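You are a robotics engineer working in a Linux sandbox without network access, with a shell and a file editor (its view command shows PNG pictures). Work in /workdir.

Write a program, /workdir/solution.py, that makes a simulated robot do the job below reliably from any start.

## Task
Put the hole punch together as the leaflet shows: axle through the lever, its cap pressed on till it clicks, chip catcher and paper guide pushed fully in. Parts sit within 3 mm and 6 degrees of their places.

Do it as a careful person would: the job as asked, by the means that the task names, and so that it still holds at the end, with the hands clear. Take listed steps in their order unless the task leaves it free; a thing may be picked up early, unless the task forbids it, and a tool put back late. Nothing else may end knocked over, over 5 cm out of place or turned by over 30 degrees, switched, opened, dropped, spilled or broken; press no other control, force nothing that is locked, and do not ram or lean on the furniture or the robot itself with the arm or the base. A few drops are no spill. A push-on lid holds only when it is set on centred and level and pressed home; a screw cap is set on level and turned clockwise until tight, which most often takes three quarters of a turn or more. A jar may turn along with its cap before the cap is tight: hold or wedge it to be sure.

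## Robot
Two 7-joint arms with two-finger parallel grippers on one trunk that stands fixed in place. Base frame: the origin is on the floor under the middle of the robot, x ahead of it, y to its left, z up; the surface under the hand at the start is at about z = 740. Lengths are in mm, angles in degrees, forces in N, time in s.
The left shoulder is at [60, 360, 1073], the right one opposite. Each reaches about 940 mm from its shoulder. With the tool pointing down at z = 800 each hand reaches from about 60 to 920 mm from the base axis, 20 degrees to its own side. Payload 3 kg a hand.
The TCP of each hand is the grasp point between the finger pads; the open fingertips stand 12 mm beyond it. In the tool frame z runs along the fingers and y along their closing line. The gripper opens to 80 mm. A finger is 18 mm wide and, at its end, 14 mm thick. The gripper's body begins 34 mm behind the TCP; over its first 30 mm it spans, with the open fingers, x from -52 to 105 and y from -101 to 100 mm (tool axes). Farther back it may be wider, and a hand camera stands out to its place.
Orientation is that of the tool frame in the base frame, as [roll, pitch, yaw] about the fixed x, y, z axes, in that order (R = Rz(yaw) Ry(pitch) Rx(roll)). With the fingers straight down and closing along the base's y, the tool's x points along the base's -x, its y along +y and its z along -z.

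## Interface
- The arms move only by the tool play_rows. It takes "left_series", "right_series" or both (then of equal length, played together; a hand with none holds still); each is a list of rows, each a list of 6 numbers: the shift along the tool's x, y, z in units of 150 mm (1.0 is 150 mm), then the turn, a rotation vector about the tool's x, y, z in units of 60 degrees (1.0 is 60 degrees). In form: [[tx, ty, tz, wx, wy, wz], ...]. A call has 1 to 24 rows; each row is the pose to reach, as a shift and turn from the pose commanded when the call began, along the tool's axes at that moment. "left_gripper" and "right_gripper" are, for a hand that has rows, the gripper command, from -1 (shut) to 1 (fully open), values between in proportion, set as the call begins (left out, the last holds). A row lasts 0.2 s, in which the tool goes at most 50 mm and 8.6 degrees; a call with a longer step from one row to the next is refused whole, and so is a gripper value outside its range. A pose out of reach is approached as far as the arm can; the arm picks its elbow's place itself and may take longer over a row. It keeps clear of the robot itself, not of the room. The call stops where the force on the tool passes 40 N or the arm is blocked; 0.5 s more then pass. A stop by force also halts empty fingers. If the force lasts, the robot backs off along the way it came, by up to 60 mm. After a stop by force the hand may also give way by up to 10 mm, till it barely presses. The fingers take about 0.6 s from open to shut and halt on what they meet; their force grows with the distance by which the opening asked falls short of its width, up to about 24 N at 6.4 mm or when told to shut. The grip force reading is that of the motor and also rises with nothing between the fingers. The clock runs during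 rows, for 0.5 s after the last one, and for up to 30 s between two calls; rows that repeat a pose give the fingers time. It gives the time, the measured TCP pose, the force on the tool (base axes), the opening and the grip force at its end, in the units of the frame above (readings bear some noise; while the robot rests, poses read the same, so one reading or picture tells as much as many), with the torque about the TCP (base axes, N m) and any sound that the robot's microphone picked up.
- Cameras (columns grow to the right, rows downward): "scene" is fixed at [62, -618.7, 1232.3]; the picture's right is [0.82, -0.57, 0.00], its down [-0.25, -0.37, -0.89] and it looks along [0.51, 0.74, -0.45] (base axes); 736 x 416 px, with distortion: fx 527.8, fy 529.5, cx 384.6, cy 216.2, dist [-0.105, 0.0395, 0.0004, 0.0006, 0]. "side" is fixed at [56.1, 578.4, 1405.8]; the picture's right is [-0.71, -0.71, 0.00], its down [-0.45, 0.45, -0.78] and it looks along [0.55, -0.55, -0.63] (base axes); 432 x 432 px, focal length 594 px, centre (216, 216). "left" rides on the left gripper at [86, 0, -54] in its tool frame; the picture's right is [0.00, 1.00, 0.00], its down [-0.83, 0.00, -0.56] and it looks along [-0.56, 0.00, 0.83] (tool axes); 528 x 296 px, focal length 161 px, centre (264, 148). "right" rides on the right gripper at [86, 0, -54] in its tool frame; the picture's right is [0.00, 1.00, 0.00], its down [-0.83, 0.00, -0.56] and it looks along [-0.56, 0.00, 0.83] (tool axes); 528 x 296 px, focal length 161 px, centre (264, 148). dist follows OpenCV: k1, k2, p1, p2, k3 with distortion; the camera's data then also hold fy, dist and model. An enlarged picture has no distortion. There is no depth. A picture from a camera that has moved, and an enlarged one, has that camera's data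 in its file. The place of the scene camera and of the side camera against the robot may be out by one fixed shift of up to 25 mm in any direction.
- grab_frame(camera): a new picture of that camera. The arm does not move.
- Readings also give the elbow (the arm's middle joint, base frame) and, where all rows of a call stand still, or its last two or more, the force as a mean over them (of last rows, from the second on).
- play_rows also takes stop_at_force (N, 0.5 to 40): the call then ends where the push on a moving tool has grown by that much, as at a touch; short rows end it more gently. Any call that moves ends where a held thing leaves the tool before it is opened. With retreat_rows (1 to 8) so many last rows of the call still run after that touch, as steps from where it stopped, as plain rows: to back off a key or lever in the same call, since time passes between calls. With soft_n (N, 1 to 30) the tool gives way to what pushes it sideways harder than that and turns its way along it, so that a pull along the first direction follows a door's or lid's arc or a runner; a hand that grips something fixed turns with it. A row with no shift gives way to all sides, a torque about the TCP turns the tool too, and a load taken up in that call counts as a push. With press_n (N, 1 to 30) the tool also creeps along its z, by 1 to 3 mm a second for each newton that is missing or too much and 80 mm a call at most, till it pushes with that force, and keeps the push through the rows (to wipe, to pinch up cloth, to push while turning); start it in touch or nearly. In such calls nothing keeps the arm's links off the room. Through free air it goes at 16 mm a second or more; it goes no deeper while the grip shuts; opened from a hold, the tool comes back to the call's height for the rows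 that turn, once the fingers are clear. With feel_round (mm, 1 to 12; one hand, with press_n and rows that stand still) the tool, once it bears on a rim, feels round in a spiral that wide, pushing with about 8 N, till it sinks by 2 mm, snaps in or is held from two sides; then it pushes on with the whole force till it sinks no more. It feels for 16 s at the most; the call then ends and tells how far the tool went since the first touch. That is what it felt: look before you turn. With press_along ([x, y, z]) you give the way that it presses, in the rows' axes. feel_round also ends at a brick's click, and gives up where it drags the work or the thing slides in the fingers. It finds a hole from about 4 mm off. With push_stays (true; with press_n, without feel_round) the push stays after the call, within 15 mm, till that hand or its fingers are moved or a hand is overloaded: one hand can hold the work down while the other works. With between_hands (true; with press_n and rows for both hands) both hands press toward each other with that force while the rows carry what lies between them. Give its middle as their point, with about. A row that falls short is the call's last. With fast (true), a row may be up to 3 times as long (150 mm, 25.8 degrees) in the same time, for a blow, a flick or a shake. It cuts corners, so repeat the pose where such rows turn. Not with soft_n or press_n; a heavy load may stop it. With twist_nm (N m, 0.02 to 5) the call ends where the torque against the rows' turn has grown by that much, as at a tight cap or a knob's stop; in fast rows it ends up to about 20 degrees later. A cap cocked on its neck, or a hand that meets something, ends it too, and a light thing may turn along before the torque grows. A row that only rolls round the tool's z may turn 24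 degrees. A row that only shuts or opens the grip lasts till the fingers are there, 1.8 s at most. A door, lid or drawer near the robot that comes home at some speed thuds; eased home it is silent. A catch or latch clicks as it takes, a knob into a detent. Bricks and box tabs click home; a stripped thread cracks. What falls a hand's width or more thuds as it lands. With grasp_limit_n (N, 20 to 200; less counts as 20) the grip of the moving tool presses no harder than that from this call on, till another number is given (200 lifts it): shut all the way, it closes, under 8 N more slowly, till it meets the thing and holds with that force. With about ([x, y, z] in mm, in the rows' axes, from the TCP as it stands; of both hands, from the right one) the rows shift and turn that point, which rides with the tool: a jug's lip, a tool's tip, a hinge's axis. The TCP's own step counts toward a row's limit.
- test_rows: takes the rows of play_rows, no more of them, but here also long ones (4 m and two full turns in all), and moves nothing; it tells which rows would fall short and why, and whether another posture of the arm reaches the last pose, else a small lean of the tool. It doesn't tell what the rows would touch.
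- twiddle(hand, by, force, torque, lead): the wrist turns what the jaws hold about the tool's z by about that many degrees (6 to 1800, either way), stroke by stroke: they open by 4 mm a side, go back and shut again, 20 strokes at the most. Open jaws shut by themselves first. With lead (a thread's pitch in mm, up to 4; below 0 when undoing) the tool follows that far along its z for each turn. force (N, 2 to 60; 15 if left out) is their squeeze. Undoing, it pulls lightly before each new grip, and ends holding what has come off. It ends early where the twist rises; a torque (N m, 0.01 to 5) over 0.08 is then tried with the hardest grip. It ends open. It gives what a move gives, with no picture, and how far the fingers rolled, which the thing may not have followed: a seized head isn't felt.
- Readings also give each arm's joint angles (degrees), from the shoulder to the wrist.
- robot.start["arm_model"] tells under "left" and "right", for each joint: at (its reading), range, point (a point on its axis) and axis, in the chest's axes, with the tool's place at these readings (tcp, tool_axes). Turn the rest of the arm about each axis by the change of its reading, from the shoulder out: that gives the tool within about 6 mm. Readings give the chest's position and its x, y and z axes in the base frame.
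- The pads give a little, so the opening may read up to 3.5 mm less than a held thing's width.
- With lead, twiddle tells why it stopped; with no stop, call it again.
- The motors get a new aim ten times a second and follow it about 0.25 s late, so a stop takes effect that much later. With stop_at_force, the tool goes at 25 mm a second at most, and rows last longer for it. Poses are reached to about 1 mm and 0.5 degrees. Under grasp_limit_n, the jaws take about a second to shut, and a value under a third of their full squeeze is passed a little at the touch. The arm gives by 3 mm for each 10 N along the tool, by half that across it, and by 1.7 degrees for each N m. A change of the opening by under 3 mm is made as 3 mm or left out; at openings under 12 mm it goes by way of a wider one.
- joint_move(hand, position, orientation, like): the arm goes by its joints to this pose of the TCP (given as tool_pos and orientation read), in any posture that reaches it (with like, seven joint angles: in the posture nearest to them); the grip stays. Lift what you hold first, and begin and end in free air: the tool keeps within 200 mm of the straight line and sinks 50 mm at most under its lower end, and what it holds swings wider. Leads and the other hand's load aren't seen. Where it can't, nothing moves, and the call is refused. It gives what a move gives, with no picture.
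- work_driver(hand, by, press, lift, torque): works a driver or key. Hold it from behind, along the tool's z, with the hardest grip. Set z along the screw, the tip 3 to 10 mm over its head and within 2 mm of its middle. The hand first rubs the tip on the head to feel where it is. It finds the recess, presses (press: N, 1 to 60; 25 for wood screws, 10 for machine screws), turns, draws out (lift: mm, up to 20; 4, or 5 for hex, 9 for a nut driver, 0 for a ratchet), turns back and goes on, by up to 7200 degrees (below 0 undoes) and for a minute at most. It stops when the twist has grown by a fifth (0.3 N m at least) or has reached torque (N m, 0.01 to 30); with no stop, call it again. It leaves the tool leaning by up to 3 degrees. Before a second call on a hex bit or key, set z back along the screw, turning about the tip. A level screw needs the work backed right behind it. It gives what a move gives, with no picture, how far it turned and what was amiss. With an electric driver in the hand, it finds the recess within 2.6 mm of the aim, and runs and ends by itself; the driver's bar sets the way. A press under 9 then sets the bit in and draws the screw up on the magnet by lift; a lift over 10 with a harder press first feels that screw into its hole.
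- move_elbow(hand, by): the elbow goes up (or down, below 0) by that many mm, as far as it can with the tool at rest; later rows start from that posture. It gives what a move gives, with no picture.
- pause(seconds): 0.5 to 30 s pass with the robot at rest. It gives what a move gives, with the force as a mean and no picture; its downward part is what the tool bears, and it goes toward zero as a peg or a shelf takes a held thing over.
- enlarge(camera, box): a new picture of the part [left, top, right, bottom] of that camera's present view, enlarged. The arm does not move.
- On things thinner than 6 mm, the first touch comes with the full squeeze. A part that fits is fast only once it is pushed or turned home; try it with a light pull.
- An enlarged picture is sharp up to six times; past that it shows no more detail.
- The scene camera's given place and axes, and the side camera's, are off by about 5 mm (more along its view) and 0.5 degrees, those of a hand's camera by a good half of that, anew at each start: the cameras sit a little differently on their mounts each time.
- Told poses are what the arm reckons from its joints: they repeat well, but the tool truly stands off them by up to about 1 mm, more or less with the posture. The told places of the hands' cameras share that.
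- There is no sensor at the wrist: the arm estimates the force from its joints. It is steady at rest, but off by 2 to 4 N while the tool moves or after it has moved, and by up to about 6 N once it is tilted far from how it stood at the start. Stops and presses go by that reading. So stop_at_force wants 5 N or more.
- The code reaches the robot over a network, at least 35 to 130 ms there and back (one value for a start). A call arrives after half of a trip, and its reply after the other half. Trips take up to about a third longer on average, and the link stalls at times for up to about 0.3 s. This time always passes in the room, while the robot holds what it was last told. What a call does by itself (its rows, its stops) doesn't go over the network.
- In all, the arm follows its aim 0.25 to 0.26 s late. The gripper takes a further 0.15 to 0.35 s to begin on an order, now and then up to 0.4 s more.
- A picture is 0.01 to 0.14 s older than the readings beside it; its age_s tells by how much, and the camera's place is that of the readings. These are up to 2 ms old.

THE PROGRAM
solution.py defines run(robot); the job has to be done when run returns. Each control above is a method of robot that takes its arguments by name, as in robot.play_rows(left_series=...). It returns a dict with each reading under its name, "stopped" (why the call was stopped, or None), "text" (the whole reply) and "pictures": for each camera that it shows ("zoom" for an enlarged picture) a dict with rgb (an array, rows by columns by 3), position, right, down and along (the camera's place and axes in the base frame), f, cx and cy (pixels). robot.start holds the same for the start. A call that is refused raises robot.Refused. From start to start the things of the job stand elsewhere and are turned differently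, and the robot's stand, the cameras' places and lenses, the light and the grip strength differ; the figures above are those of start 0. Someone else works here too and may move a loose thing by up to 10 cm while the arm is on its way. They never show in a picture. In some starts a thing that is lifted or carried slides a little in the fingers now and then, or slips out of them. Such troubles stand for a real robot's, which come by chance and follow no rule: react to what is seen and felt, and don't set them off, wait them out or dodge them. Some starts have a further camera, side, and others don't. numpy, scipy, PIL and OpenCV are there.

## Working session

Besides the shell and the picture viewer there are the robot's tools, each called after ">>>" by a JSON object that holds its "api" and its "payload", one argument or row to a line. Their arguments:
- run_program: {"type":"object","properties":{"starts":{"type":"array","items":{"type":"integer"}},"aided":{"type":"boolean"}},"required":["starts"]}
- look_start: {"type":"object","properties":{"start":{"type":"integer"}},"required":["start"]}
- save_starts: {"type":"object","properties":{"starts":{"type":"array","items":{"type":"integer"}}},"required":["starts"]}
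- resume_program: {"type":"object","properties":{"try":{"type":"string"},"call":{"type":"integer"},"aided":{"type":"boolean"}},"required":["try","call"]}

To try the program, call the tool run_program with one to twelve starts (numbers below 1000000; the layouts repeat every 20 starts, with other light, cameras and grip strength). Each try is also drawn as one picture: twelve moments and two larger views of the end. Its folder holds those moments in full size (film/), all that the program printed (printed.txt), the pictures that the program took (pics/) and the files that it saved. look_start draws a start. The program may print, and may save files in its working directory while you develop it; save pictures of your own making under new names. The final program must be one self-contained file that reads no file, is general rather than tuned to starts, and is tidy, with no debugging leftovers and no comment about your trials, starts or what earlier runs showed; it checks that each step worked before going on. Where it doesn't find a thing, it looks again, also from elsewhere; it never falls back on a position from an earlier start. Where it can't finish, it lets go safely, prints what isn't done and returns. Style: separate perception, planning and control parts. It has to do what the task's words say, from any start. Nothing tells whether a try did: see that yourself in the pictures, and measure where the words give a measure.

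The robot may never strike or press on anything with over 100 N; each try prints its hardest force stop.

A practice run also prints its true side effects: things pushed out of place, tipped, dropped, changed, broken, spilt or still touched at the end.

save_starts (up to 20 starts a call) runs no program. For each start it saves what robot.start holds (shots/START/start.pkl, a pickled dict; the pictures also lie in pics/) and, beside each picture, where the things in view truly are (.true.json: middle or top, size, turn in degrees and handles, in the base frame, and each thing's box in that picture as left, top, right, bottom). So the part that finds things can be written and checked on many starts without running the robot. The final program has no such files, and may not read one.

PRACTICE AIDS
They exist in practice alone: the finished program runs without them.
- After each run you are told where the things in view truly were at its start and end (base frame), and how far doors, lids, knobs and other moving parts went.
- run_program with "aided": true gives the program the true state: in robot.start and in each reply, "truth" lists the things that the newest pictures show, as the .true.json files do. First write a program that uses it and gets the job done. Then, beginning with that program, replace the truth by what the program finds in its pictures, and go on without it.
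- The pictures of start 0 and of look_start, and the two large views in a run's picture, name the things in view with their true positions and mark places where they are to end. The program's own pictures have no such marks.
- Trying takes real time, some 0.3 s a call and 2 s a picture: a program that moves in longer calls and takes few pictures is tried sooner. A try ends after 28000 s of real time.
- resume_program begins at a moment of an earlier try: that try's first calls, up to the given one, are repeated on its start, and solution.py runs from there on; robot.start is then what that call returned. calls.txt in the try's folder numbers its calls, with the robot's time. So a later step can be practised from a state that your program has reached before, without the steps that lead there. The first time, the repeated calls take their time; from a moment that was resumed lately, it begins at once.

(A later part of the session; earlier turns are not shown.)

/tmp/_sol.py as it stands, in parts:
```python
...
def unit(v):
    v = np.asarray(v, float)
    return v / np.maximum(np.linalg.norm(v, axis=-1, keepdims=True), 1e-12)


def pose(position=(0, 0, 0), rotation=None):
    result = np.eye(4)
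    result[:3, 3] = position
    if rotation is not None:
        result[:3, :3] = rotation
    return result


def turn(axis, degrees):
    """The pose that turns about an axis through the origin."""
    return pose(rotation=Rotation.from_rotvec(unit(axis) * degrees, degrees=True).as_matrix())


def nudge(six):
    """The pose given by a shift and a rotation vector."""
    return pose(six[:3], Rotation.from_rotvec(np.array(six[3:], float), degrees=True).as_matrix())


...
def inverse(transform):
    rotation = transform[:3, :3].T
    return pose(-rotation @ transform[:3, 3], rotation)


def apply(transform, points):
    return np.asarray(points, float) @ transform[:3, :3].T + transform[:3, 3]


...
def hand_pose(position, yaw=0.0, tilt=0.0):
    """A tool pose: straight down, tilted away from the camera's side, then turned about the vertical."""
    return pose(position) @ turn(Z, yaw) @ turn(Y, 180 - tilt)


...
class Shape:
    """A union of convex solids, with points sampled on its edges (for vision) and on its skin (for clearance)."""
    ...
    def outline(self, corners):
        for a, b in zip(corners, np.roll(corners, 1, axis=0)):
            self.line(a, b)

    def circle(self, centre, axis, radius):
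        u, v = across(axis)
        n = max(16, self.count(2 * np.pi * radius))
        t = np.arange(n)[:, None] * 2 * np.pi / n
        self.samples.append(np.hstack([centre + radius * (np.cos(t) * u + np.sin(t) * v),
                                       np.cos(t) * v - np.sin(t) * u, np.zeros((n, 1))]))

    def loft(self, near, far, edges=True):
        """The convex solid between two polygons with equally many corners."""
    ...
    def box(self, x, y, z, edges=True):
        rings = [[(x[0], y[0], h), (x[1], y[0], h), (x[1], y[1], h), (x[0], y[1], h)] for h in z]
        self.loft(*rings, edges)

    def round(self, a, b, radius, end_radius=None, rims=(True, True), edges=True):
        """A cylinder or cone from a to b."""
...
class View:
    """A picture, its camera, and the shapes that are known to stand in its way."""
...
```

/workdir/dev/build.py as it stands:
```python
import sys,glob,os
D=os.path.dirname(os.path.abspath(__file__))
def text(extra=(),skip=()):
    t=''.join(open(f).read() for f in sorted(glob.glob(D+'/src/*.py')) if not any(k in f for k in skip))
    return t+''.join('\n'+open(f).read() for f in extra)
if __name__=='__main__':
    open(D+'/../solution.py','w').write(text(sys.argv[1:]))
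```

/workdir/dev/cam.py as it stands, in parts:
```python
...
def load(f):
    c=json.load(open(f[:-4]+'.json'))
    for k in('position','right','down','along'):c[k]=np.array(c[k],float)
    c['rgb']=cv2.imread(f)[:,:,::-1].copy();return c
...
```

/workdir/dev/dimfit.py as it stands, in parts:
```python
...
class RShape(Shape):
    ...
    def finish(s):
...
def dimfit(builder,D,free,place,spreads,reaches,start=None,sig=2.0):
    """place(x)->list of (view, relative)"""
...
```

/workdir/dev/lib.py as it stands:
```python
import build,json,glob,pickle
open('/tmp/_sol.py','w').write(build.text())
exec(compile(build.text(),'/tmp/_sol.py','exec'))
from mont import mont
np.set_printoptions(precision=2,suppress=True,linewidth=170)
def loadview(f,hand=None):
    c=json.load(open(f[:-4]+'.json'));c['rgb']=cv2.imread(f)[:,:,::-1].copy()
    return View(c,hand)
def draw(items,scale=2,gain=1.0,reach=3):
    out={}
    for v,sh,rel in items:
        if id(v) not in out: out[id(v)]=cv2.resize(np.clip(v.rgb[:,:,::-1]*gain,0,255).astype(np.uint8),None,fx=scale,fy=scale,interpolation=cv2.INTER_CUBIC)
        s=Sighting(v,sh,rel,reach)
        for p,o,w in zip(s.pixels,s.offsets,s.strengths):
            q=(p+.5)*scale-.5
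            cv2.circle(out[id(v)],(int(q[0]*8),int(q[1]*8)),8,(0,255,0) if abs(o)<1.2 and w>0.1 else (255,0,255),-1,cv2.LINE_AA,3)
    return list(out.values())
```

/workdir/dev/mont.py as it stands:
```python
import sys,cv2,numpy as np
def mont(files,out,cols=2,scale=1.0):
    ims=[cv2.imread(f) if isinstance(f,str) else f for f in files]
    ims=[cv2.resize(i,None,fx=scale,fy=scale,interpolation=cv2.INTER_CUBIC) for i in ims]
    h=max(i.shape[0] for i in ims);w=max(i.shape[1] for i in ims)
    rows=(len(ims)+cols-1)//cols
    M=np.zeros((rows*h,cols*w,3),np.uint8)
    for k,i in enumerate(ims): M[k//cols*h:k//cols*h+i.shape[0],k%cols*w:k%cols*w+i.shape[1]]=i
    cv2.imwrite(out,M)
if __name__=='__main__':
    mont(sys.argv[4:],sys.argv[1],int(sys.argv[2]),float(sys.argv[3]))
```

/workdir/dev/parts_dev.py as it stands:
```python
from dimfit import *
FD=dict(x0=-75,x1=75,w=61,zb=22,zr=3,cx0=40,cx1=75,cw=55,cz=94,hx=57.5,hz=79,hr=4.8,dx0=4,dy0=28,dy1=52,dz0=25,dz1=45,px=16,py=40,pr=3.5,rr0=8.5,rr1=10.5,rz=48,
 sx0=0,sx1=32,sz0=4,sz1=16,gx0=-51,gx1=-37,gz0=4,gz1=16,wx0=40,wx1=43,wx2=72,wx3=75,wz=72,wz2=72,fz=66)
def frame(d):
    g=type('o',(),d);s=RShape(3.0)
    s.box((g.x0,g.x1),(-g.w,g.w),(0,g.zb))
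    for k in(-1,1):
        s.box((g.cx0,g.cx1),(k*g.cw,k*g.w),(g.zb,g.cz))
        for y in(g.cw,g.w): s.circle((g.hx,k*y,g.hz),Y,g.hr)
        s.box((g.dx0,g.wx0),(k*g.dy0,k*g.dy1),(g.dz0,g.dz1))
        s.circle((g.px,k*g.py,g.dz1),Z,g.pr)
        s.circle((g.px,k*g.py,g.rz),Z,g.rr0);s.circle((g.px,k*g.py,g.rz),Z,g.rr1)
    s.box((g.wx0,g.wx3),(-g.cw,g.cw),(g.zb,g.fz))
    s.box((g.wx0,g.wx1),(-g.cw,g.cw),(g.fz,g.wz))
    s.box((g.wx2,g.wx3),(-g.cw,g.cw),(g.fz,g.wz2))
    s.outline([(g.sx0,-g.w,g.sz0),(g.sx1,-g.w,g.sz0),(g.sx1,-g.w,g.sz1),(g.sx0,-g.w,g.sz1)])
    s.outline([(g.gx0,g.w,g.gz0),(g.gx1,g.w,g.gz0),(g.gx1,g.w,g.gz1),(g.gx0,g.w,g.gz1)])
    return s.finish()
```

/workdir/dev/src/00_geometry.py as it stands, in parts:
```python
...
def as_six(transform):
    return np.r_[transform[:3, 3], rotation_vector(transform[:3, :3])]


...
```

View /tmp/m.png

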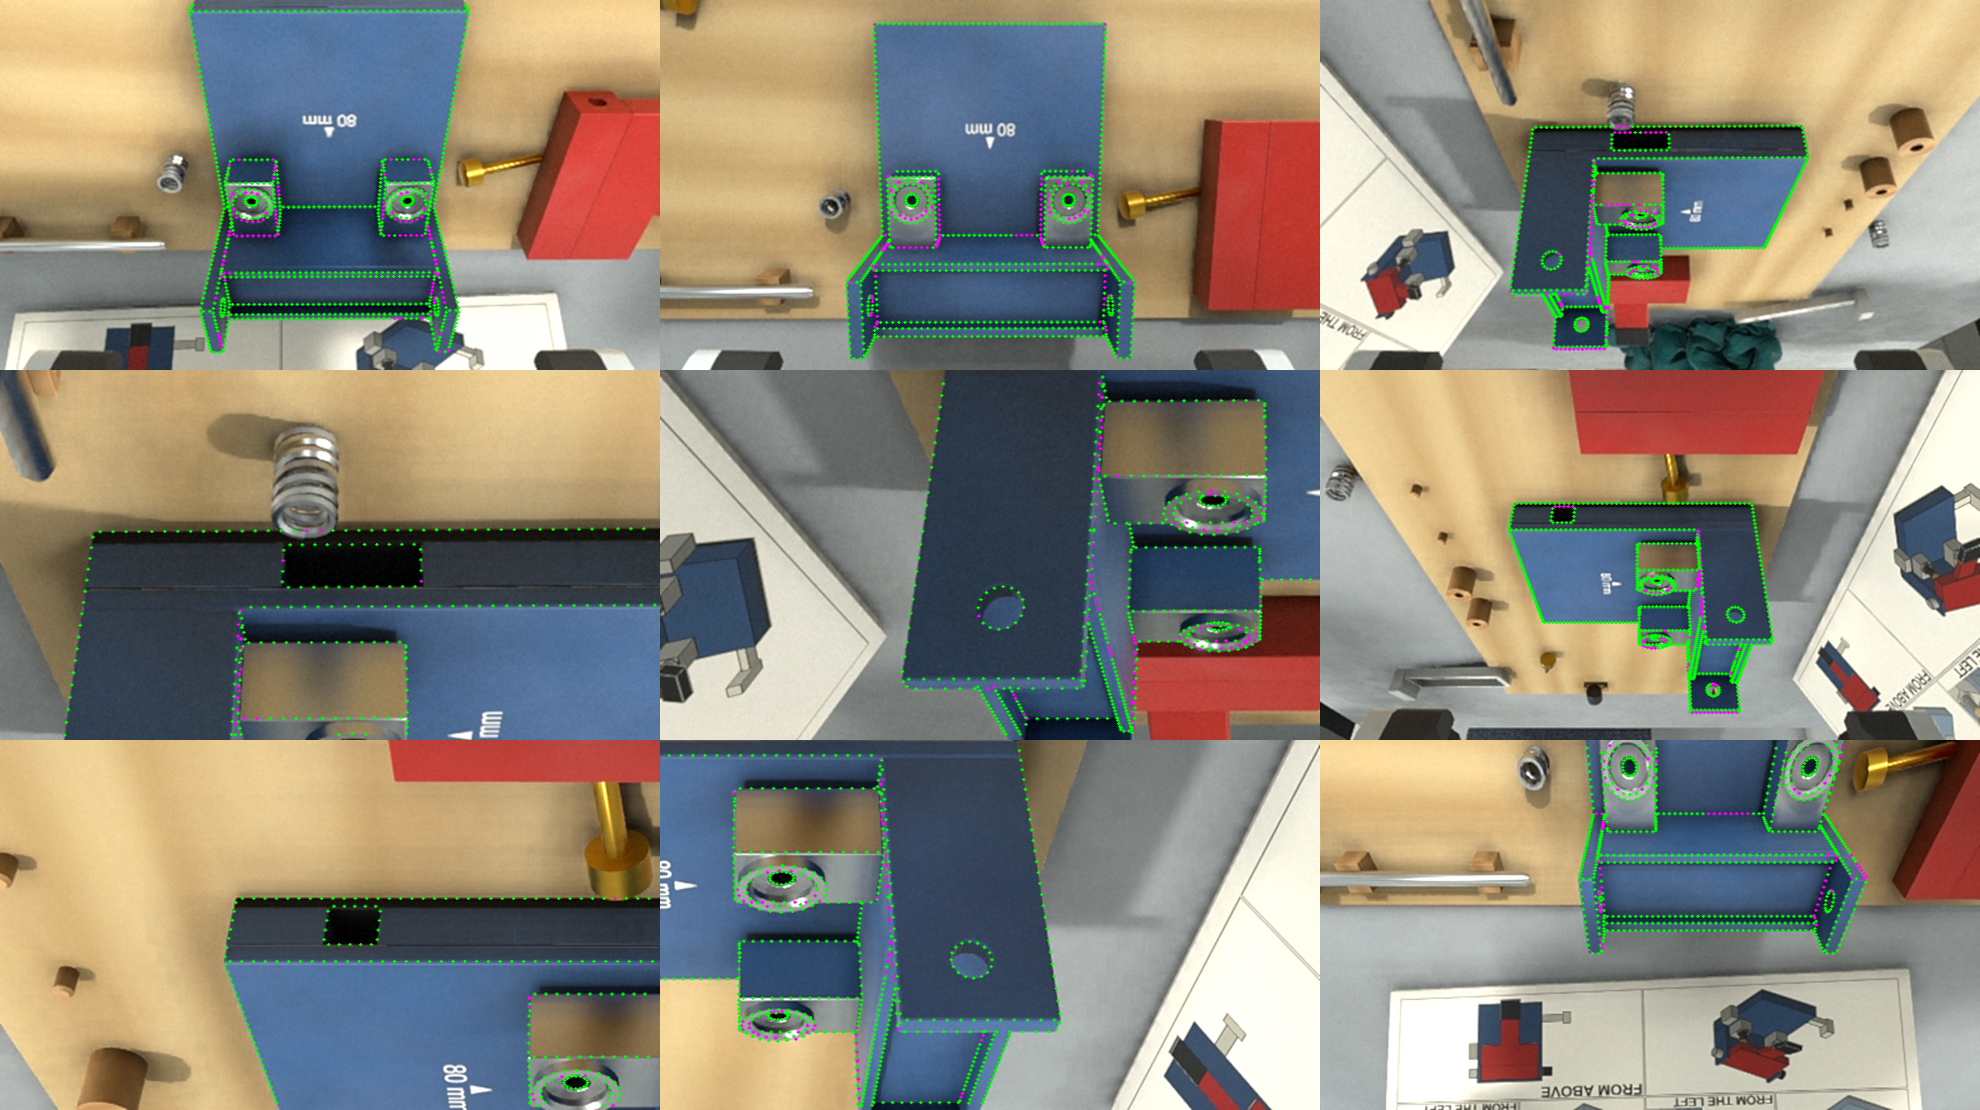

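```bash
cd /workdir/dev
cat >> parts_dev.py <<'E'
def O(d): return type('o',(),d)
def rect(x,w,z0,z1): return [(x,-w,z0),(x,w,z0),(x,w,z1),(x,-w,z1)]
PD=dict(c=2.5,rt=1.5,r=3,l1=38,l=48,R=8)
def pin(d):
    g=O(d);s=RShape(1.5)
    s.round((0,0,0),(g.c,0,0),g.rt,g.r,rims=(True,False));s.round((g.c,0,0),(g.l1,0,0),g.r,rims=(False,True));s.round((g.l1,0,0),(g.l,0,0),g.R);return s.finish()
AD=dict(c=3,rt=2,r=4,l1=133,l=149,R=9)
SD=dict(l=20,R=7,r=5)
def spring(d):
    g=O(d);s=RShape(1.2)
    s.round((0,0,0),(g.l,0,0),g.R);s.circle((0,0,0),X,g.r);s.circle((g.l,0,0),X,g.r);return s.finish()
CD=dict(l=18,R=9,r=4.5)
LD=dict(w=54,b=13,h0=-12,h1=12,p0=-4,p1=66,nw=17,n0=2,n1=12,m=114,m0=14,m1=24,gw=19,g0=13,g1=25,e=150,e0=22,e1=33,r=4.6)
LD=dict(w=54,b=13,h0=-12,h1=12,p0=-4,p1=52,nw=18,n0=2,n1=12,m=100,m0=14,m1=24,gw=19,g0=13,g1=25,e=138,e0=22,e1=33,r=4.6,sk=2.5)
def lever(d):
    g=O(d);s=RShape(3)
    s.box((-g.b,g.b),(-g.w,g.w),(g.h0,g.h1));s.box((g.b,g.p1),(-g.w,g.w),(g.p0,g.h1))
    s.loft(rect(g.p1,g.nw,g.n0,g.n1),[(g.m+g.sk,-g.nw,g.m0),(g.m+g.sk,g.nw,g.m0),(g.m,g.nw,g.m1),(g.m,-g.nw,g.m1)])
    s.loft([(g.m+g.sk,-g.gw,g.g0),(g.m+g.sk,g.gw,g.g0),(g.m,g.gw,g.g1),(g.m,-g.gw,g.g1)],[(g.e+g.sk,-g.gw,g.e0),(g.e+g.sk,g.gw,g.e0),(g.e,g.gw,g.e1),(g.e,-g.gw,g.e1)])
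    for k in(-1,1):s.circle((0,k*g.w,0),Y,g.r)
    return s.finish()
TD=dict(c=4,tw=12.5,t0=2,t1=10,w=15,h=12,i0=6,i1=111,iw=13,f=2,k0=115,k1=131,kw=15.5,kz0=0,kz=26)
def catcher(d):
    g=O(d);s=RShape(2.5)
    s.loft(rect(0,g.tw,g.t0,g.t1),rect(g.c,g.w,0,g.h));s.box((g.c,g.i0),(-g.w,g.w),(0,g.h));s.box((g.i1,g.k0),(-g.w,g.w),(0,g.h))
    s.box((g.i0,g.i1),(-g.iw,g.iw),(0,g.f))
    for k in(-1,1):s.box((g.i0,g.i1),(k*g.iw,k*g.w),(0,g.h))
    s.box((g.k0,g.k1),(-g.kw,g.kw),(g.kz0,g.kz));return s.finish()
GD=dict(c=4,tw=4,t0=2,t1=10,w=6.5,h=12,k0=132,k1=144,kw=11,kz0=0,kz=28)
def guide(d):
    g=O(d);s=RShape(2.5)
    s.loft(rect(0,g.tw,g.t0,g.t1),rect(g.c,g.w,0,g.h));s.box((g.c,g.k0),(-g.w,g.w),(0,g.h))
    s.box((g.k0,g.k1),(-g.kw,g.kw),(g.kz0,g.kz));return s.finish()
E
cat > t2.py <<'E'
from parts_dev import *
P='/workdir/runs/006_start0/pics/%03d_zoom.png'
cal={'left':nudge([-.16,-1.05,-1.47,.02,-.01,-.06]),'right':nudge([-.51,-1.17,3.04,.15,-.02,.16])}
ims=[]
def go(name,b,D,T,ns,fixed,re=(20,14,10,7,5)):
    vs=[loadview(P%n,'right' if n<55 else 'left') for n in ns]
    for v in vs:v.camera=v.told@cal[v.hand]
    def place(x): return [(v,inverse(v.camera@nudge(x[6+6*k:12+6*k]))@T@nudge(x[:6])) for k,v in enumerate(vs)]
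    sp=[4,4,2,3,3,3]+[1,1,1,.1,.1,.1]*len(vs)
    print(name)
    D,x,it=dimfit(b,D,[],place,sp,re)
    for i in range(2):D,x,it=dimfit(b,D,[k for k in D if k not in fixed],place,sp,[8,6,4,3,3],x)
    print((T@nudge(x[:6]))[:3,3],x[:6]);ims.extend(draw(it,1.2,1.4)[:3])
def at(c,yaw,pitch,off): return pose(c)@turn(Z,yaw)@turn(Y,-pitch)@pose(-np.array(off))
go('lever',lever,LD,pose((660,174,760))@turn(Z,90),[66,71,76],['h0'])
go('catcher',catcher,TD,at((424,-195,758),-166,-4,(65.5,0,13)),[48,53],[])
go('guide',guide,GD,at((475,296,763),-170,-7,(72,0,14)),[80,85],[])
go('pin',pin,PD,at((536,-151,754),76,8,(24,0,0)),[23],[])
go('axle',pin,AD,at((704,-141,766),-90,0,(74,0,0)),[38,42],[])
go('cap',spring,CD,at((579,-219,761),90,-6,(9,0,0)),[27,32],[])
go('spring',spring,SD,at((458,116,750),0,90,(10,0,0)),[90],[])
mont(ims,'/tmp/m.png',3)
E
python3 t2.py | grep -v '^$'
```

```text
lever
w=53.81(0.23) b=12.74(0.19) h1=11.49(0.24) p0=-3.65(0.29) p1=52.07(0.28) nw=16.93(0.11) n0=-0.63(0.64) n1=10.17(0.34) m=100.83(0.45) m0=13.53(0.70) m1=22.41(0.41) gw=18.34(0.12) g0=13.51(0.72) g1=22.60(0.42) e=136.97(0.58) e0=22.89(0.63) e1=32.13(0.51) r=4.41(0.18) sk=3.38(0.19)
w=53.77(0.23) b=12.77(0.19) h1=11.27(0.24) p0=-3.92(0.28) p1=52.06(0.28) nw=16.91(0.11) n0=-1.22(0.64) n1=9.77(0.34) m=100.84(0.45) m0=13.10(0.88) m1=21.79(0.41) gw=18.32(0.11) g0=15.53(0.56) g1=21.97(0.42) e=136.89(0.58) e0=24.71(0.52) e1=31.33(0.51) r=4.39(0.18) sk=2.46(0.20)
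[659.5  173.02 760.59] [-0.98  0.5   0.59 -0.1  -0.05 -0.01]
catcher
c=0.17(0.34) tw=12.44(1.99) t0=1.96(2.00) t1=10.41(0.69) w=15.57(0.11) h=10.75(0.16) i0=5.23(0.35) i1=112.14(0.69) iw=13.31(0.10) f=2.03(0.21) k0=115.32(0.70) k1=130.99(0.78) kw=15.02(0.14) kz0=-1.97(0.39) kz=25.63(0.29)
c=0.04(0.34) tw=12.94(0.57) t0=1.96(2.00) t1=10.66(0.68) w=15.59(0.11) h=10.74(0.16) i0=5.09(0.35) i1=112.26(0.69) iw=13.33(0.10) f=1.99(0.20) k0=115.35(0.70) k1=131.06(0.78) kw=15.03(0.14) kz0=-2.07(0.39) kz=25.64(0.29)
[ 487.46 -178.38  750.05] [ 0.62 -0.77  0.5  -0.16  0.1  -0.32]
guide
c=4.74(0.41) tw=4.15(0.39) t0=2.03(1.98) t1=10.73(1.13) w=6.58(0.06) h=10.55(0.17) k0=130.94(0.81) k1=143.89(0.88) kw=10.58(0.13) kz0=-1.09(0.43) kz=27.70(0.31)
c=4.70(0.42) tw=4.27(0.35) t0=2.05(1.98) t1=11.19(0.98) w=6.57(0.06) h=10.51(0.17) k0=130.73(0.80) k1=143.61(0.88) kw=10.55(0.13) kz0=-1.16(0.42) kz=27.60(0.31)
[547.09 307.13 757.75] [ 0.26  1.55 -0.1   1.44 -0.01 -0.48]
pin
c=2.50(2.00) rt=1.32(0.33) r=2.91(0.05) l1=38.32(0.44) l=48.07(0.55) R=7.73(0.12)
c=2.50(2.00) rt=1.31(0.33) r=2.91(0.05) l1=38.35(0.45) l=48.07(0.55) R=7.74(0.12)
[ 529.97 -175.45  750.54] [-1.42 -0.06  0.08  0.   -0.07  1.52]
axle
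c=3.00(2.00) rt=1.29(0.25) r=4.06(0.05) l1=133.39(0.90) l=147.74(1.00) R=8.98(0.10)
c=3.00(2.00) rt=1.27(0.25) r=4.05(0.05) l1=133.19(0.90) l=147.52(1.00) R=8.95(0.10)
[703.57 -67.18 765.81] [ 0.18 -0.43 -0.19  0.    0.09  0.19]
cap
l=17.36(0.15) R=8.84(0.07) r=3.94(0.13)
l=17.38(0.15) R=8.84(0.07) r=3.90(0.13)
[ 577.56 -227.97  763.21] [-0.15  1.44  1.26  0.    1.65 -0.33]
spring
l=18.73(0.30) R=6.69(0.10) r=4.73(0.16)
l=18.55(0.31) R=6.76(0.10) r=4.13(0.13)
[458.26 116.39 741.21] [ 1.21  0.39 -0.26 -0.01 -3.79  0.2 ]
```

View /tmp/m.png

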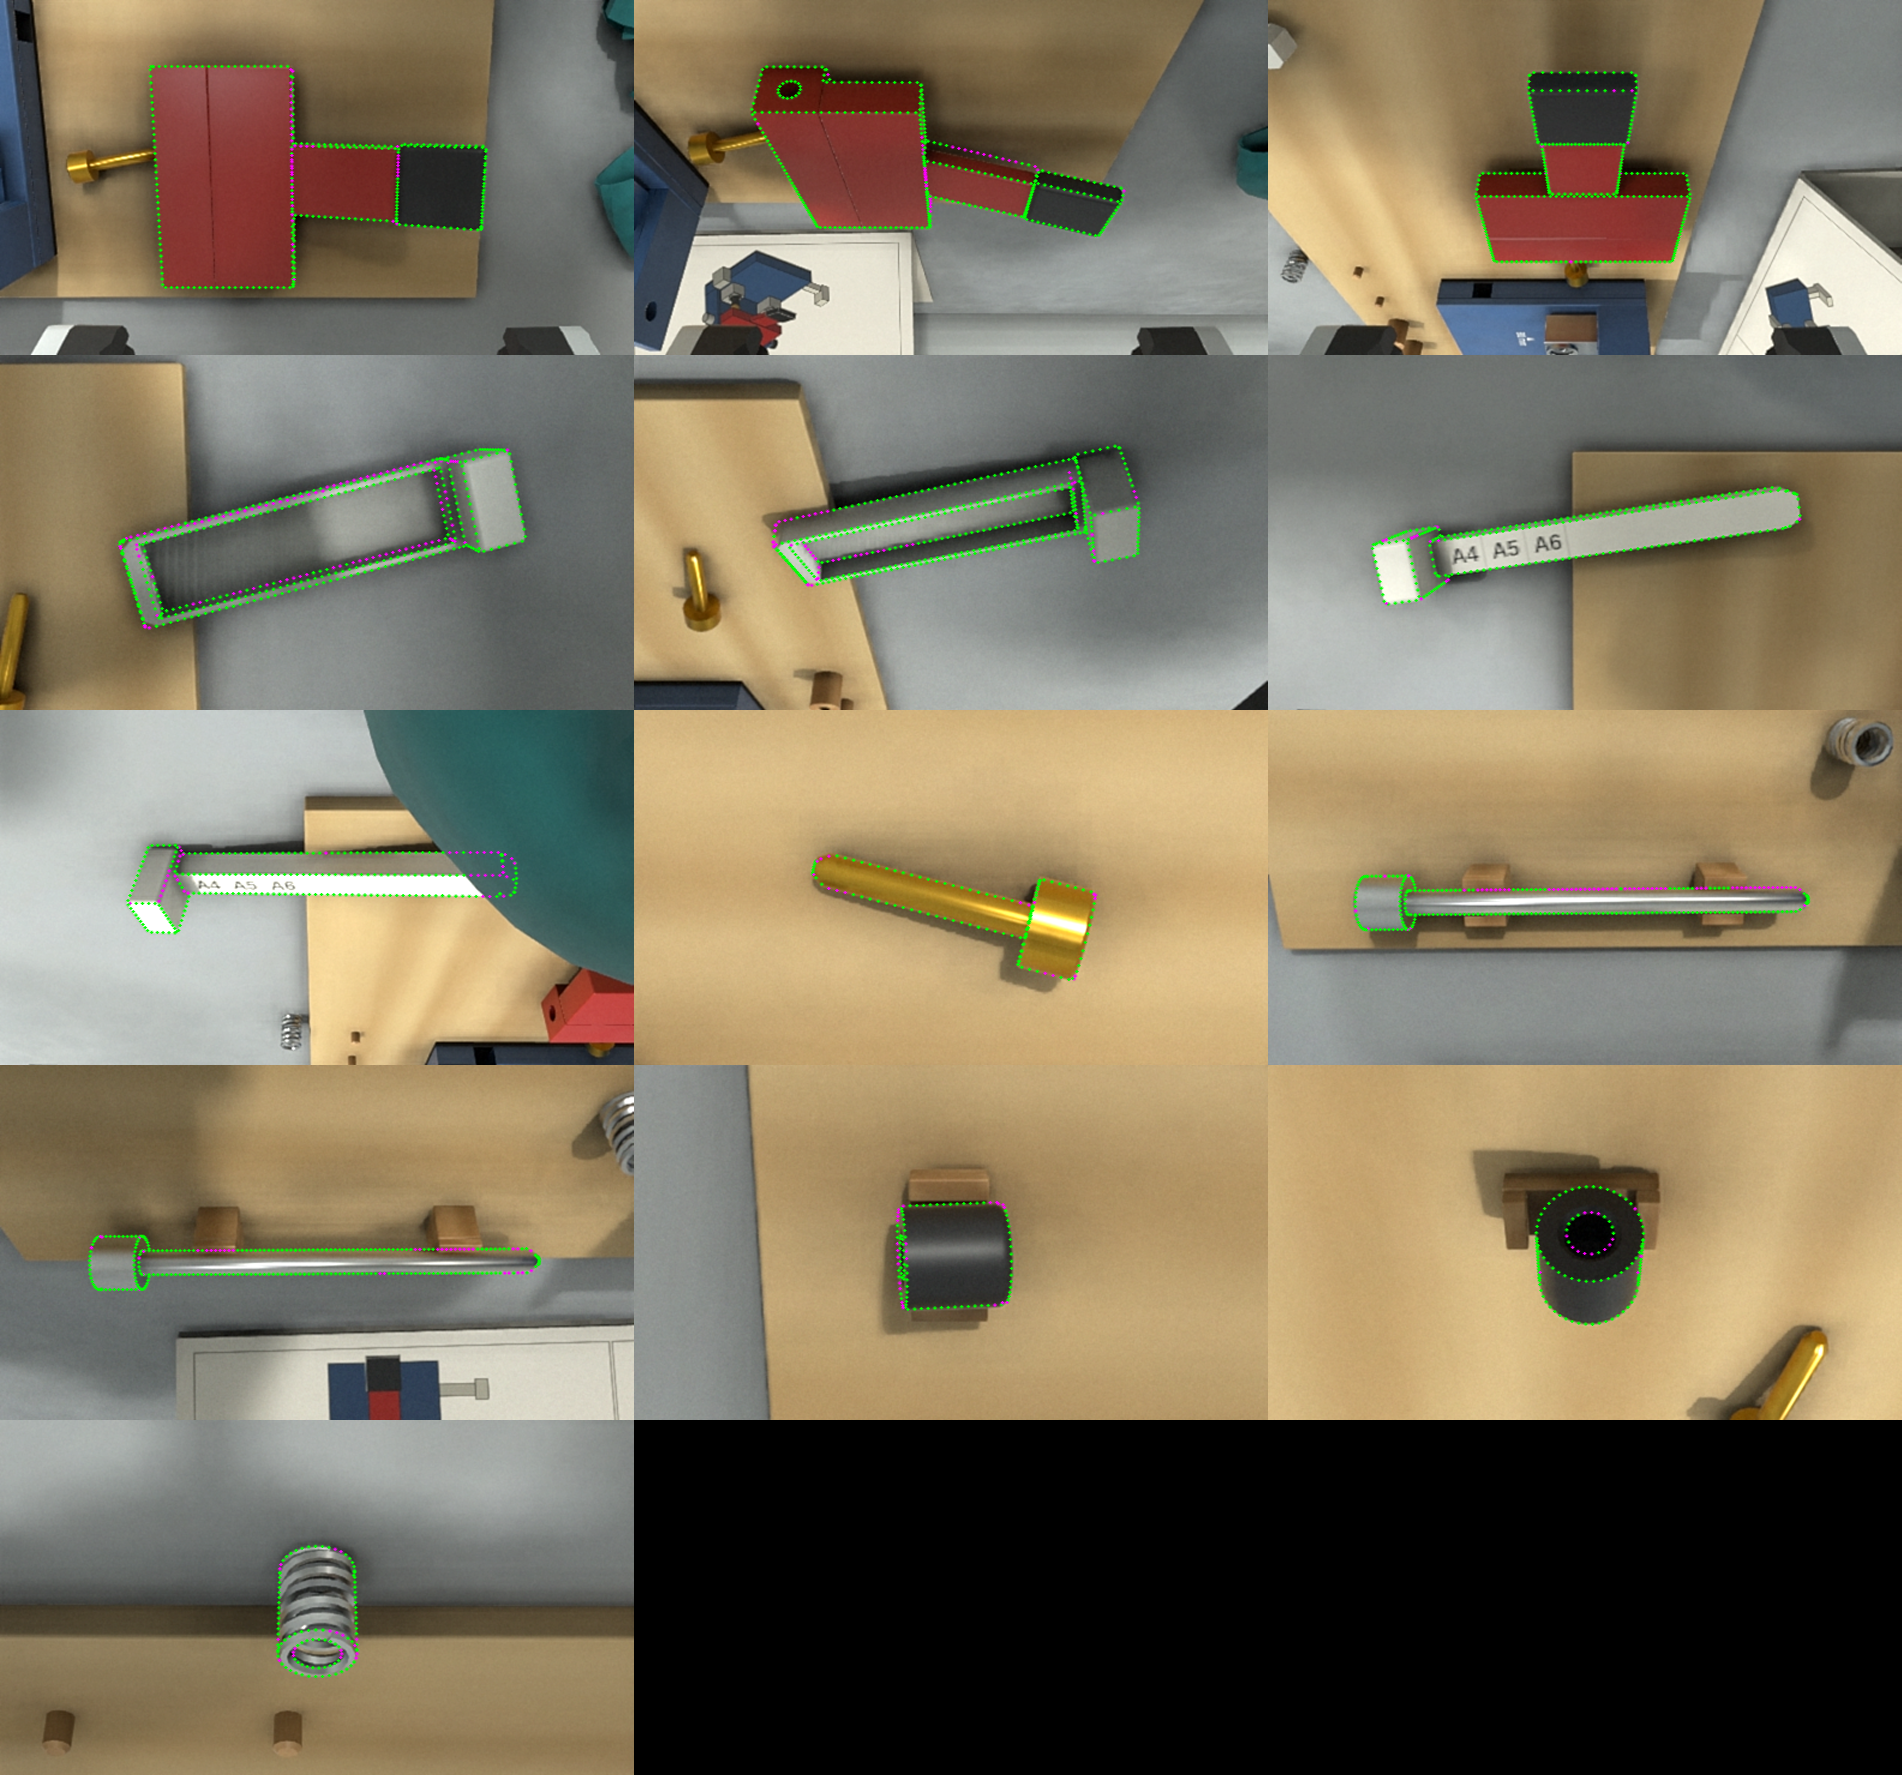

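```bash
cd /workdir/dev/src; cat > 12_parts.py <<'E'

# The frame's origin is under its middle, with x toward its back. A loose part's x runs from its leading tip to the end
# by which it is held, and its z is up.

def section(x, half_width, bottom, top, lean=0.0):
    return [(x + lean, -half_width, bottom), (x + lean, half_width, bottom), (x, half_width, top), (x, -half_width, top)]


def frame_shape():
    shape = Shape(3.0)
    shape.box((-75, 75), (-61, 61), (0, 21.1))
    shape.box((40, 75), (-55, 55), (21.1, 67))
    shape.box((40, 43.2), (-55, 55), (67, 70.8))
    shape.box((71, 75), (-55, 55), (67, 73.6))
    for side in (-1, 1):
        shape.box((40, 75), (side * 55, side * 61), (21.1, 94))
        shape.box((2.9, 40), (side * 28.1, side * 52.1), (25, 44.6))
        shape.circle((57, side * 55, 79.1), Y, 4.6)
        shape.circle((57, side * 61, 79.1), Y, 4.6)
        shape.circle((15, side * 40, 44.6), Z, 3.1)
        shape.circle((15, side * 40, 48), Z, 9)
        shape.circle((15, side * 40, 48), Z, 11.25)
    shape.outline([(-0.7, -61, 4), (30.7, -61, 4), (30.7, -61, 15.8), (-0.7, -61, 15.8)])
    shape.outline([(-50.3, 61, 4), (-36.5, 61, 4), (-36.5, 61, 15.7), (-50.3, 61, 15.7)])
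    return shape.finish()


def headed_rod_shape(radius, length, head_radius, head_length, spacing):
    shape = Shape(spacing)
    shape.round((0, 0, 0), (2.7, 0, 0), 1.3, radius, rims=(True, False))
    shape.round((2.7, 0, 0), (length - head_length, 0, 0), radius, rims=(False, True))
    shape.round((length - head_length, 0, 0), (length, 0, 0), head_radius)
    return shape.finish()


def tube_shape(radius, length, bore, open_ends):
    shape = Shape(1.2)
    shape.round((0, 0, 0), (length, 0, 0), radius)
    for x in open_ends:
        shape.circle((x, 0, 0), X, bore)
    return shape.finish()


def lever_shape():
    shape = Shape(3.0)
    shape.box((-12.9, 12.9), (-53.9, 53.9), (-12, 11.6))
    shape.box((12.9, 52.1), (-53.9, 53.9), (-3.8, 11.6))
    shape.loft(section(52.1, 17, 0, 10), section(100.8, 17, 13.3, 22.2, 2.5))
    shape.loft(section(100.8, 18.3, 14.5, 22.4, 2.5), section(137, 18.3, 24, 31.8, 2.5))
    for side in (-1, 1):
        shape.circle((0, side * 53.9, 0), Y, 4.5)
    return shape.finish()


def catcher_shape():
    shape = Shape(2.5)
    shape.loft(section(0, 12.5, 2, 9), section(4, 15.3, 0, 11))
    shape.box((4, 5.5), (-15.3, 15.3), (0, 11))
    shape.box((5.5, 112.2), (-13.3, 13.3), (0, 2))
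    shape.box((112.2, 115.2), (-15.3, 15.3), (0, 11))
    for side in (-1, 1):
        shape.box((5.5, 112.2), (side * 13.3, side * 15.3), (0, 11))
    shape.box((115.2, 131), (-15, 15), (-0.5, 25.7))
    return shape.finish()


def guide_shape():
    shape = Shape(2.5)
    shape.loft(section(0, 4.2, 2, 9), section(4.7, 6.55, 0, 10.8))
    shape.box((4.7, 131), (-6.55, 6.55), (0, 10.8))
    shape.box((131, 143.8), (-10.7, 10.7), (-0.5, 27.6))
    return shape.finish()


SHAPES = {
    "frame": frame_shape(),
    "spring": tube_shape(6.85, 19.5, 4.8, (0, 19.5)),
    "pin": headed_rod_shape(2.95, 48, 7.85, 9.8, 1.5),
    "lever": lever_shape(),
    "axle": headed_rod_shape(4.0, 147.3, 8.95, 14.3, 2.0),
    "cap": tube_shape(8.9, 17.5, 4.2, (0,)),
    "catcher": catcher_shape(),
    "guide": guide_shape(),
}

E
cat > 30_kinematics.py <<'E'

# ======================================================================================================================
# Planning: kinematics
# ======================================================================================================================

class Kinematics:
    """One arm's joints, worked for many postures at once."""

    EASY = np.array([0, 10, 0, 110, 0, 60, -45.0])
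    PULL = np.array([0.4, 0, 1, 0, 0.6, 0.1, 0.05])

    def __init__(self, start, hand):
        model = start["arm_model"][hand]
        chest = pose(start["chest position"], np.array(start["chest axes"], float).T)
        self.zero = np.array(model["at"], float)
        self.low, self.high = np.array(model["range"], float).T
        self.anchors = apply(chest, model["point"])
        self.axes = unit(np.array(model["axis"], float) @ chest[:3, :3].T)
        self.tool = chest @ pose(model["tcp"], Rotation.from_matrix(np.array(model["tool_axes"], float).T).as_matrix())

    def forward(self, angles):
        """Tool poses, and the joints' anchor points and axes."""
        turns = np.radians(angles - self.zero)
        rotation, shift = np.tile(np.eye(3), (len(angles), 1, 1)), np.zeros((len(angles), 3))
        anchors, axes = [], []
        for anchor, axis, angle in zip(self.anchors, self.axes, turns.T):
            anchors.append(rotation @ anchor + shift)
            axes.append(rotation @ axis)
            cross = np.cross(np.eye(3), axis)
            rotation = rotation @ (np.eye(3) + np.sin(angle)[:, None, None] * cross
                                   + (1 - np.cos(angle))[:, None, None] * (cross @ cross))
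            shift = anchors[-1] - rotation @ anchor
        tools = np.tile(np.eye(4), (len(angles), 1, 1))
        tools[:, :3, :3], tools[:, :3, 3] = rotation, shift
        return tools @ self.tool, np.stack(anchors, axis=1), np.stack(axes, axis=1)

    def solve(self, targets, angles, rounds=40):
        """Postures for the target poses, found from the given ones, and whether each reaches its target."""
        angles = np.array(np.broadcast_to(angles, (len(targets), 7)), float)
        low, high = self.low + 4, self.high - 4
        for step in range(rounds + 1):
            tools, anchors, axes = self.forward(angles)
            twist = Rotation.from_matrix(targets[:, :3, :3] @ tools[:, :3, :3].transpose(0, 2, 1)).as_rotvec()
            error = np.hstack([(targets[:, :3, 3] - tools[:, :3, 3]) / 300, twist])
            if step == rounds:
                return angles, np.linalg.norm(error, axis=1) < 0.004
            jacobian = np.concatenate([np.cross(axes, tools[:, None, :3, 3] - anchors) / 300, axes], axis=2)
            crowding = np.maximum(low + 25 - angles, 0) - np.maximum(angles - high + 25, 0)
            wish = np.radians(0.12 * self.PULL * (self.EASY - angles) + 0.3 * crowding) * (step < rounds - 4)
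            freedom = np.clip(np.minimum(angles - low, high - angles) / 8, 0.05, 1)[..., None]
            left = error - np.einsum("nj,njk->nk", wish, jacobian)
            gram = jacobian.transpose(0, 2, 1) @ (jacobian * freedom) + 1e-3 * np.eye(6)
            change = wish + ((jacobian * freedom) @ np.linalg.solve(gram, left[..., None]))[..., 0]
            change *= np.minimum(1, 0.4 / np.maximum(np.abs(change).max(axis=1, keepdims=True), 1e-9))
            angles = np.clip(angles + np.degrees(change), low, high)

    def strain(self, angles):
        """How awkward postures are: near joint limits, stretched out, or with the elbow swung aside."""
        room = np.minimum(angles - self.low, self.high - angles)
        return (np.sum(np.maximum(1 - room / 25, 0) ** 2, axis=1) * 2 + np.maximum(1 - (angles[:, 3] - 27) / 25, 0) ** 2
                + (angles[:, 2] / 70) ** 2 + (angles[:, 4] / 130) ** 2)

    def postures(self, targets):
        """The easiest posture for each target, and its strain (infinite where it is out of reach)."""
        seeds = [self.EASY + (0, 0, 0, 0, bend, 0, roll) for bend, roll in ((0, 0), (0, -120), (0, 120), (90, -80), (-90, 80))]
        angles, reached = self.solve(np.tile(targets, (len(seeds), 1, 1)), np.repeat(seeds, len(targets), axis=0))
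        strain = np.where(reached, self.strain(angles), np.inf).reshape(len(seeds), -1)
        best = strain.argmin(axis=0), np.arange(len(targets))
        return angles.reshape(len(seeds), -1, 7)[best], strain[best]

E
cd ..
cat > t3.py <<'E'
from lib import *
import time
d=pickle.load(open('../shots/0/start.pkl','rb'))
K={h:Kinematics(d,h) for h in('left','right')}
print(K['right'].forward(np.array([[22.1, 22.9, 17.9, 109.4, -14.5, 45.1, 48.1],[-23.3, 28.1, 40.8, 117.8, 12.3, 34.8, -86.6]]))[0][:,:3,3])
def table(h,P,yaws,tilts):
    T=np.array([hand_pose(P,y,t) for t in tilts for y in yaws]);t0=time.time()
    q,s=K[h].postures(T);print(h,P,round(time.time()-t0,2),'yaws',list(yaws))
    for t,r in zip(tilts,s.reshape(len(tilts),-1)):print('  tilt',t,np.round(r,1))
ya=range(-180,180,30)
table('left',(645,75,815),ya,(-60,-45,0,30,45))
table('right',(745,95,815),ya,(-60,-45,0,30,45))
table('left',(679,-269,770),[90,-90],(-45,-30,-15,0,15,30))
table('left',(579,-319,770),[90,-90],(-45,-30,-15,0,15,30))
table('left',(679,-219,770),[90,-90],(-45,-30,-15,0,15,30))
table('left',(787,55,830),[90,-90],(-45,-30,-15,0,15,30))
table('right',(804,-260,775),[90,-90],(-45,-30,-15,0,15,30))
table('left',(797,128,757),ya,(-45,-30,0,30))
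table('left',(776,-3,770),ya,(-45,-30,0,30))
table('right',(776,-3,770),ya,(-45,-30,0,30))
E
python3 t3.py
```

```text
[[ 563.43   35.77  943.37]
 [ 640.39 -150.14  909.35]]
left (645, 75, 815) 0.09 yaws [-180, -150, -120, -90, -60, -30, 0, 30, 60, 90, 120, 150]
  tilt -60 [1.1 0.5 0.2 0.1 inf inf inf 0.1 0.2 0.4 0.9 inf]
  tilt -45 [0.7 0.4 0.2 0.1 0.1 inf inf 0.1 0.1 0.3 0.6 1.6]
  tilt 0 [0.  0.  0.  0.  0.  0.  0.  0.  0.  0.6 0.8 0. ]
  tilt 30 [0.  0.  0.1 0.2 0.2 0.  0.2 0.2 0.8 1.5 0.7 0. ]
  tilt 45 [inf 0.1 0.1 0.3 0.5 1.4 0.7 0.6 1.1 1.8 1.2 inf]
right (745, 95, 815) 0.08 yaws [-180, -150, -120, -90, -60, -30, 0, 30, 60, 90, 120, 150]
  tilt -60 [0.5 1.2 0.8 0.3 inf inf inf inf inf inf inf 0.2]
  tilt -45 [0.2 0.  0.3 0.2 inf inf inf inf inf inf inf 0.1]
  tilt 0 [inf inf inf inf inf inf inf inf inf inf inf inf]
  tilt 30 [inf inf inf inf inf 0.1 0.  0.  0.  0.1 inf inf]
  tilt 45 [inf inf inf inf inf 0.2 0.2 0.  0.2 0.2 inf inf]
left (679, -269, 770) 0.04 yaws [90, -90]
  tilt -45 [inf inf]
  tilt -30 [inf inf]
  tilt -15 [inf inf]
  tilt 0 [inf inf]
  tilt 15 [inf inf]
  tilt 30 [inf inf]
left (579, -319, 770) 0.04 yaws [90, -90]
  tilt -45 [0.3 inf]
  tilt -30 [1.8 inf]
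  tilt -15 [inf inf]
  tilt 0 [inf inf]
  tilt 15 [inf inf]
  tilt 30 [inf 0.2]
left (679, -219, 770) 0.04 yaws [90, -90]
  tilt -45 [0.2 inf]
  tilt -30 [1.1 inf]
  tilt -15 [inf inf]
  tilt 0 [inf inf]
  tilt 15 [inf inf]
  tilt 30 [inf 0.3]
left (787, 55, 830) 0.03 yaws [90, -90]
  tilt -45 [0.2 inf]
  tilt -30 [0.1 inf]
  tilt -15 [0.1 inf]
  tilt 0 [0.7 0. ]
  tilt 15 [inf  0.]
  tilt 30 [inf 0.1]
right (804, -260, 775) 0.03 yaws [90, -90]
  tilt -45 [0.2 0.1]
  tilt -30 [0.  0.1]
  tilt -15 [0. 0.]
  tilt 0 [0. 0.]
  tilt 15 [0.  0.3]
  tilt 30 [0.1 0.9]
left (797, 128, 757) 0.07 yaws [-180, -150, -120, -90, -60, -30, 0, 30, 60, 90, 120, 150]
  tilt -45 [0.2 0.3 0.1 inf inf inf inf inf inf 0.2 0.3 0.2]
  tilt -30 [0.  0.1 0.1 inf inf inf inf inf inf 0.1 0.2 0.1]
  tilt 0 [0.  0.  0.  0.  0.  0.  0.  0.  0.  0.3 2.1 0.1]
  tilt 30 [inf inf inf 0.1 0.1 0.  0.  0.1 0.1 inf inf inf]
left (776, -3, 770) 0.07 yaws [-180, -150, -120, -90, -60, -30, 0, 30, 60, 90, 120, 150]
  tilt -45 [0.3 0.2 inf inf inf inf inf inf inf 0.2 0.3 0.1]
  tilt -30 [0.  0.1 inf inf inf inf inf inf inf 0.1 0.9 0. ]
  tilt 0 [inf inf inf inf inf inf inf inf inf inf inf inf]
  tilt 30 [inf inf inf 0.1 0.1 0.  0.  0.1 inf inf inf inf]
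right (776, -3, 770) 0.06 yaws [-180, -150, -120, -90, -60, -30, 0, 30, 60, 90, 120, 150]
  tilt -45 [0.3 0.1 0.3 0.2 inf inf inf inf inf inf inf 0.2]
  tilt -30 [0.  0.  0.9 0.1 inf inf inf inf inf inf inf 0.1]
  tilt 0 [0.6 0.6 3.  1.8 0.6 0.6 0.6 0.6 0.6 0.6 0.6 0.6]
  tilt 30 [inf inf inf inf inf 0.1 0.  0.  0.1 0.1 inf inf]
```

```bash
cd /workdir/dev; cat > src/40_arm.py <<'E'

# ======================================================================================================================
# Control: one arm
# ======================================================================================================================

MOUNT = pose((86, 0, -54), np.column_stack([Y, (-0.8273, 0, -0.5618), (-0.5618, 0, 0.8273)]))
WIDE_FOCAL, WIDE_SIZE = 161.0, np.array([528, 296])


class Arm:
    """An arm with its gripper and camera."""

    def __init__(self, robot, hand):
        self.robot, self.hand = robot, hand
        self.side = 1 if hand == "left" else -1
        self.kinematics = Kinematics(robot.start, hand)
        self.correction = np.eye(4)
        self.read(robot.start)

    def read(self, reply):
        self.reply = reply
        rotation = Rotation.from_euler("xyz", reply[self.hand + "_orientation"], degrees=True).as_matrix()
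        self.tool = pose(reply[self.hand + "_tool_pos"], rotation)
        self.angles = np.array(reply[self.hand + "_joint angles"], float)
        self.opening = reply[self.hand + "_gripper_width"]
        self.force = np.array(reply[self.hand + "_force"], float)
        return reply

    def rows(self, poses):
        back = inverse(self.tool)
        return [(as_six(back @ p) / np.repeat([150, 60], 3)).tolist() for p in poses]

    def play(self, poses, opening=None, **options):
        if opening is not None:
            options[self.hand + "_gripper"] = float(np.clip(opening / 40 - 1, -1, 1))
        return self.read(self.robot.play_rows(**{self.hand + "_series": self.rows(poses)}, **options))

    def line(self, target, step=40.0, rest=1, **options):
        """Moves straight to a pose; returns why it was stopped, if it was."""
        poses = between(self.tool, target, step)
        poses += [target] * rest
        while poses:
            stopped = self.play(poses[:24], **options)["stopped"]
            if stopped:
                return stopped
            poses = poses[24:]
        return None

    def picture(self, centre, zoom):
        """An enlarged picture round a pixel of the wide view."""
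        half = np.round(WIDE_SIZE / zoom / 2)
        centre = np.round(np.clip(centre, half, WIDE_SIZE - half))
        box = [int(v) for v in np.r_[centre - half, centre + half]]
        view = View(self.robot.enlarge(camera=self.hand, box=box)["pictures"]["zoom"], self.hand)
        view.camera = view.told @ self.correction
        return view

E
cat >> src/00_geometry.py <<'E'

def between(start, end, step=40.0, degrees=7.5):
    """Poses along the straight way from start (left out) to end."""
    six = as_six(inverse(start) @ end)
    count = max(1, int(np.ceil(max(np.linalg.norm(six[:3]) / step, np.linalg.norm(six[3:]) / degrees))))
    return [start @ nudge(six * i / count) for i in range(1, count + 1)]

E
cat > p1.py <<'E'
import pickle
def run(robot):
    np.set_printoptions(precision=2,suppress=True,linewidth=170)
    A={h:Arm(robot,h) for h in('left','right')}
    tr={t['name']:t for t in robot.start['truth']}
    F=np.array(tr['punch frame']['centre'])-(0,0,47)
    log={'F':F}
    for h,a in A.items():
        a.line(hand_pose((F[0]-20,F[1]+a.side*200,1070),0,-21),rest=2)
    for h,a in A.items():
        r=robot.grab_frame(camera=h);pic=r['pictures'][h];log[h,'wide']=pic
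        print(h,'mount',as_six(inverse(a.tool@MOUNT)@View(pic).told))
        log[h,'tiles']=[]
        for v in(37,100,163):
            for u in(204,324):
                r=robot.enlarge(camera=h,box=[u-66,v-37,u+66,v+37]);log[h,'tiles'].append(r['pictures']['zoom'])
        log[h,'fing']=[]
        for w,z in((80,2.4),(44,3.3),(14,4.4)):
            a.play([a.tool]*6,opening=w)
            hw=np.round(WIDE_SIZE/z/2).astype(int)
            r=robot.enlarge(camera=h,box=[int(264-hw[0]),int(220-hw[1]),int(264+hw[0]),int(220+hw[1])]);log[h,'fing'].append((r['pictures']['zoom'],a.opening,a.tool))
    print(r.keys())
    log['truth']=robot.start['truth']
    pickle.dump(log,open('log.pkl','wb'))
    if abs(robot.start['left_tool_pos'][0]-651.6)<.2:
        a=A['right']
        T=hand_pose(F+(-100,-150,120),20,10)
        for k in range(3):
            for i in range(3):
                r=a.line(T,rest=1);print(as_six(inverse(T)@a.tool),a.force,a.reply['t'])
            T=T@nudge([20,-3,1,0,8,0])
        print(a.reply['text'])
        a.line(hand_pose(F+(-50,-100,100),0),opening=0,rest=4)
        a.line(hand_pose(F+(-50,-85,26),0))
        print(a.line(hand_pose(F+(-50,-60,26),0),stop_at_force=25,step=3),a.tool[:3,3]-F,a.force)
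        print(a.reply['text'])
        a.line(hand_pose(F+(-50,-85,26),0));a.line(hand_pose(F+(-50,-100,200),0))
E
python3 build.py p1.py
```

```text
(no output)
```

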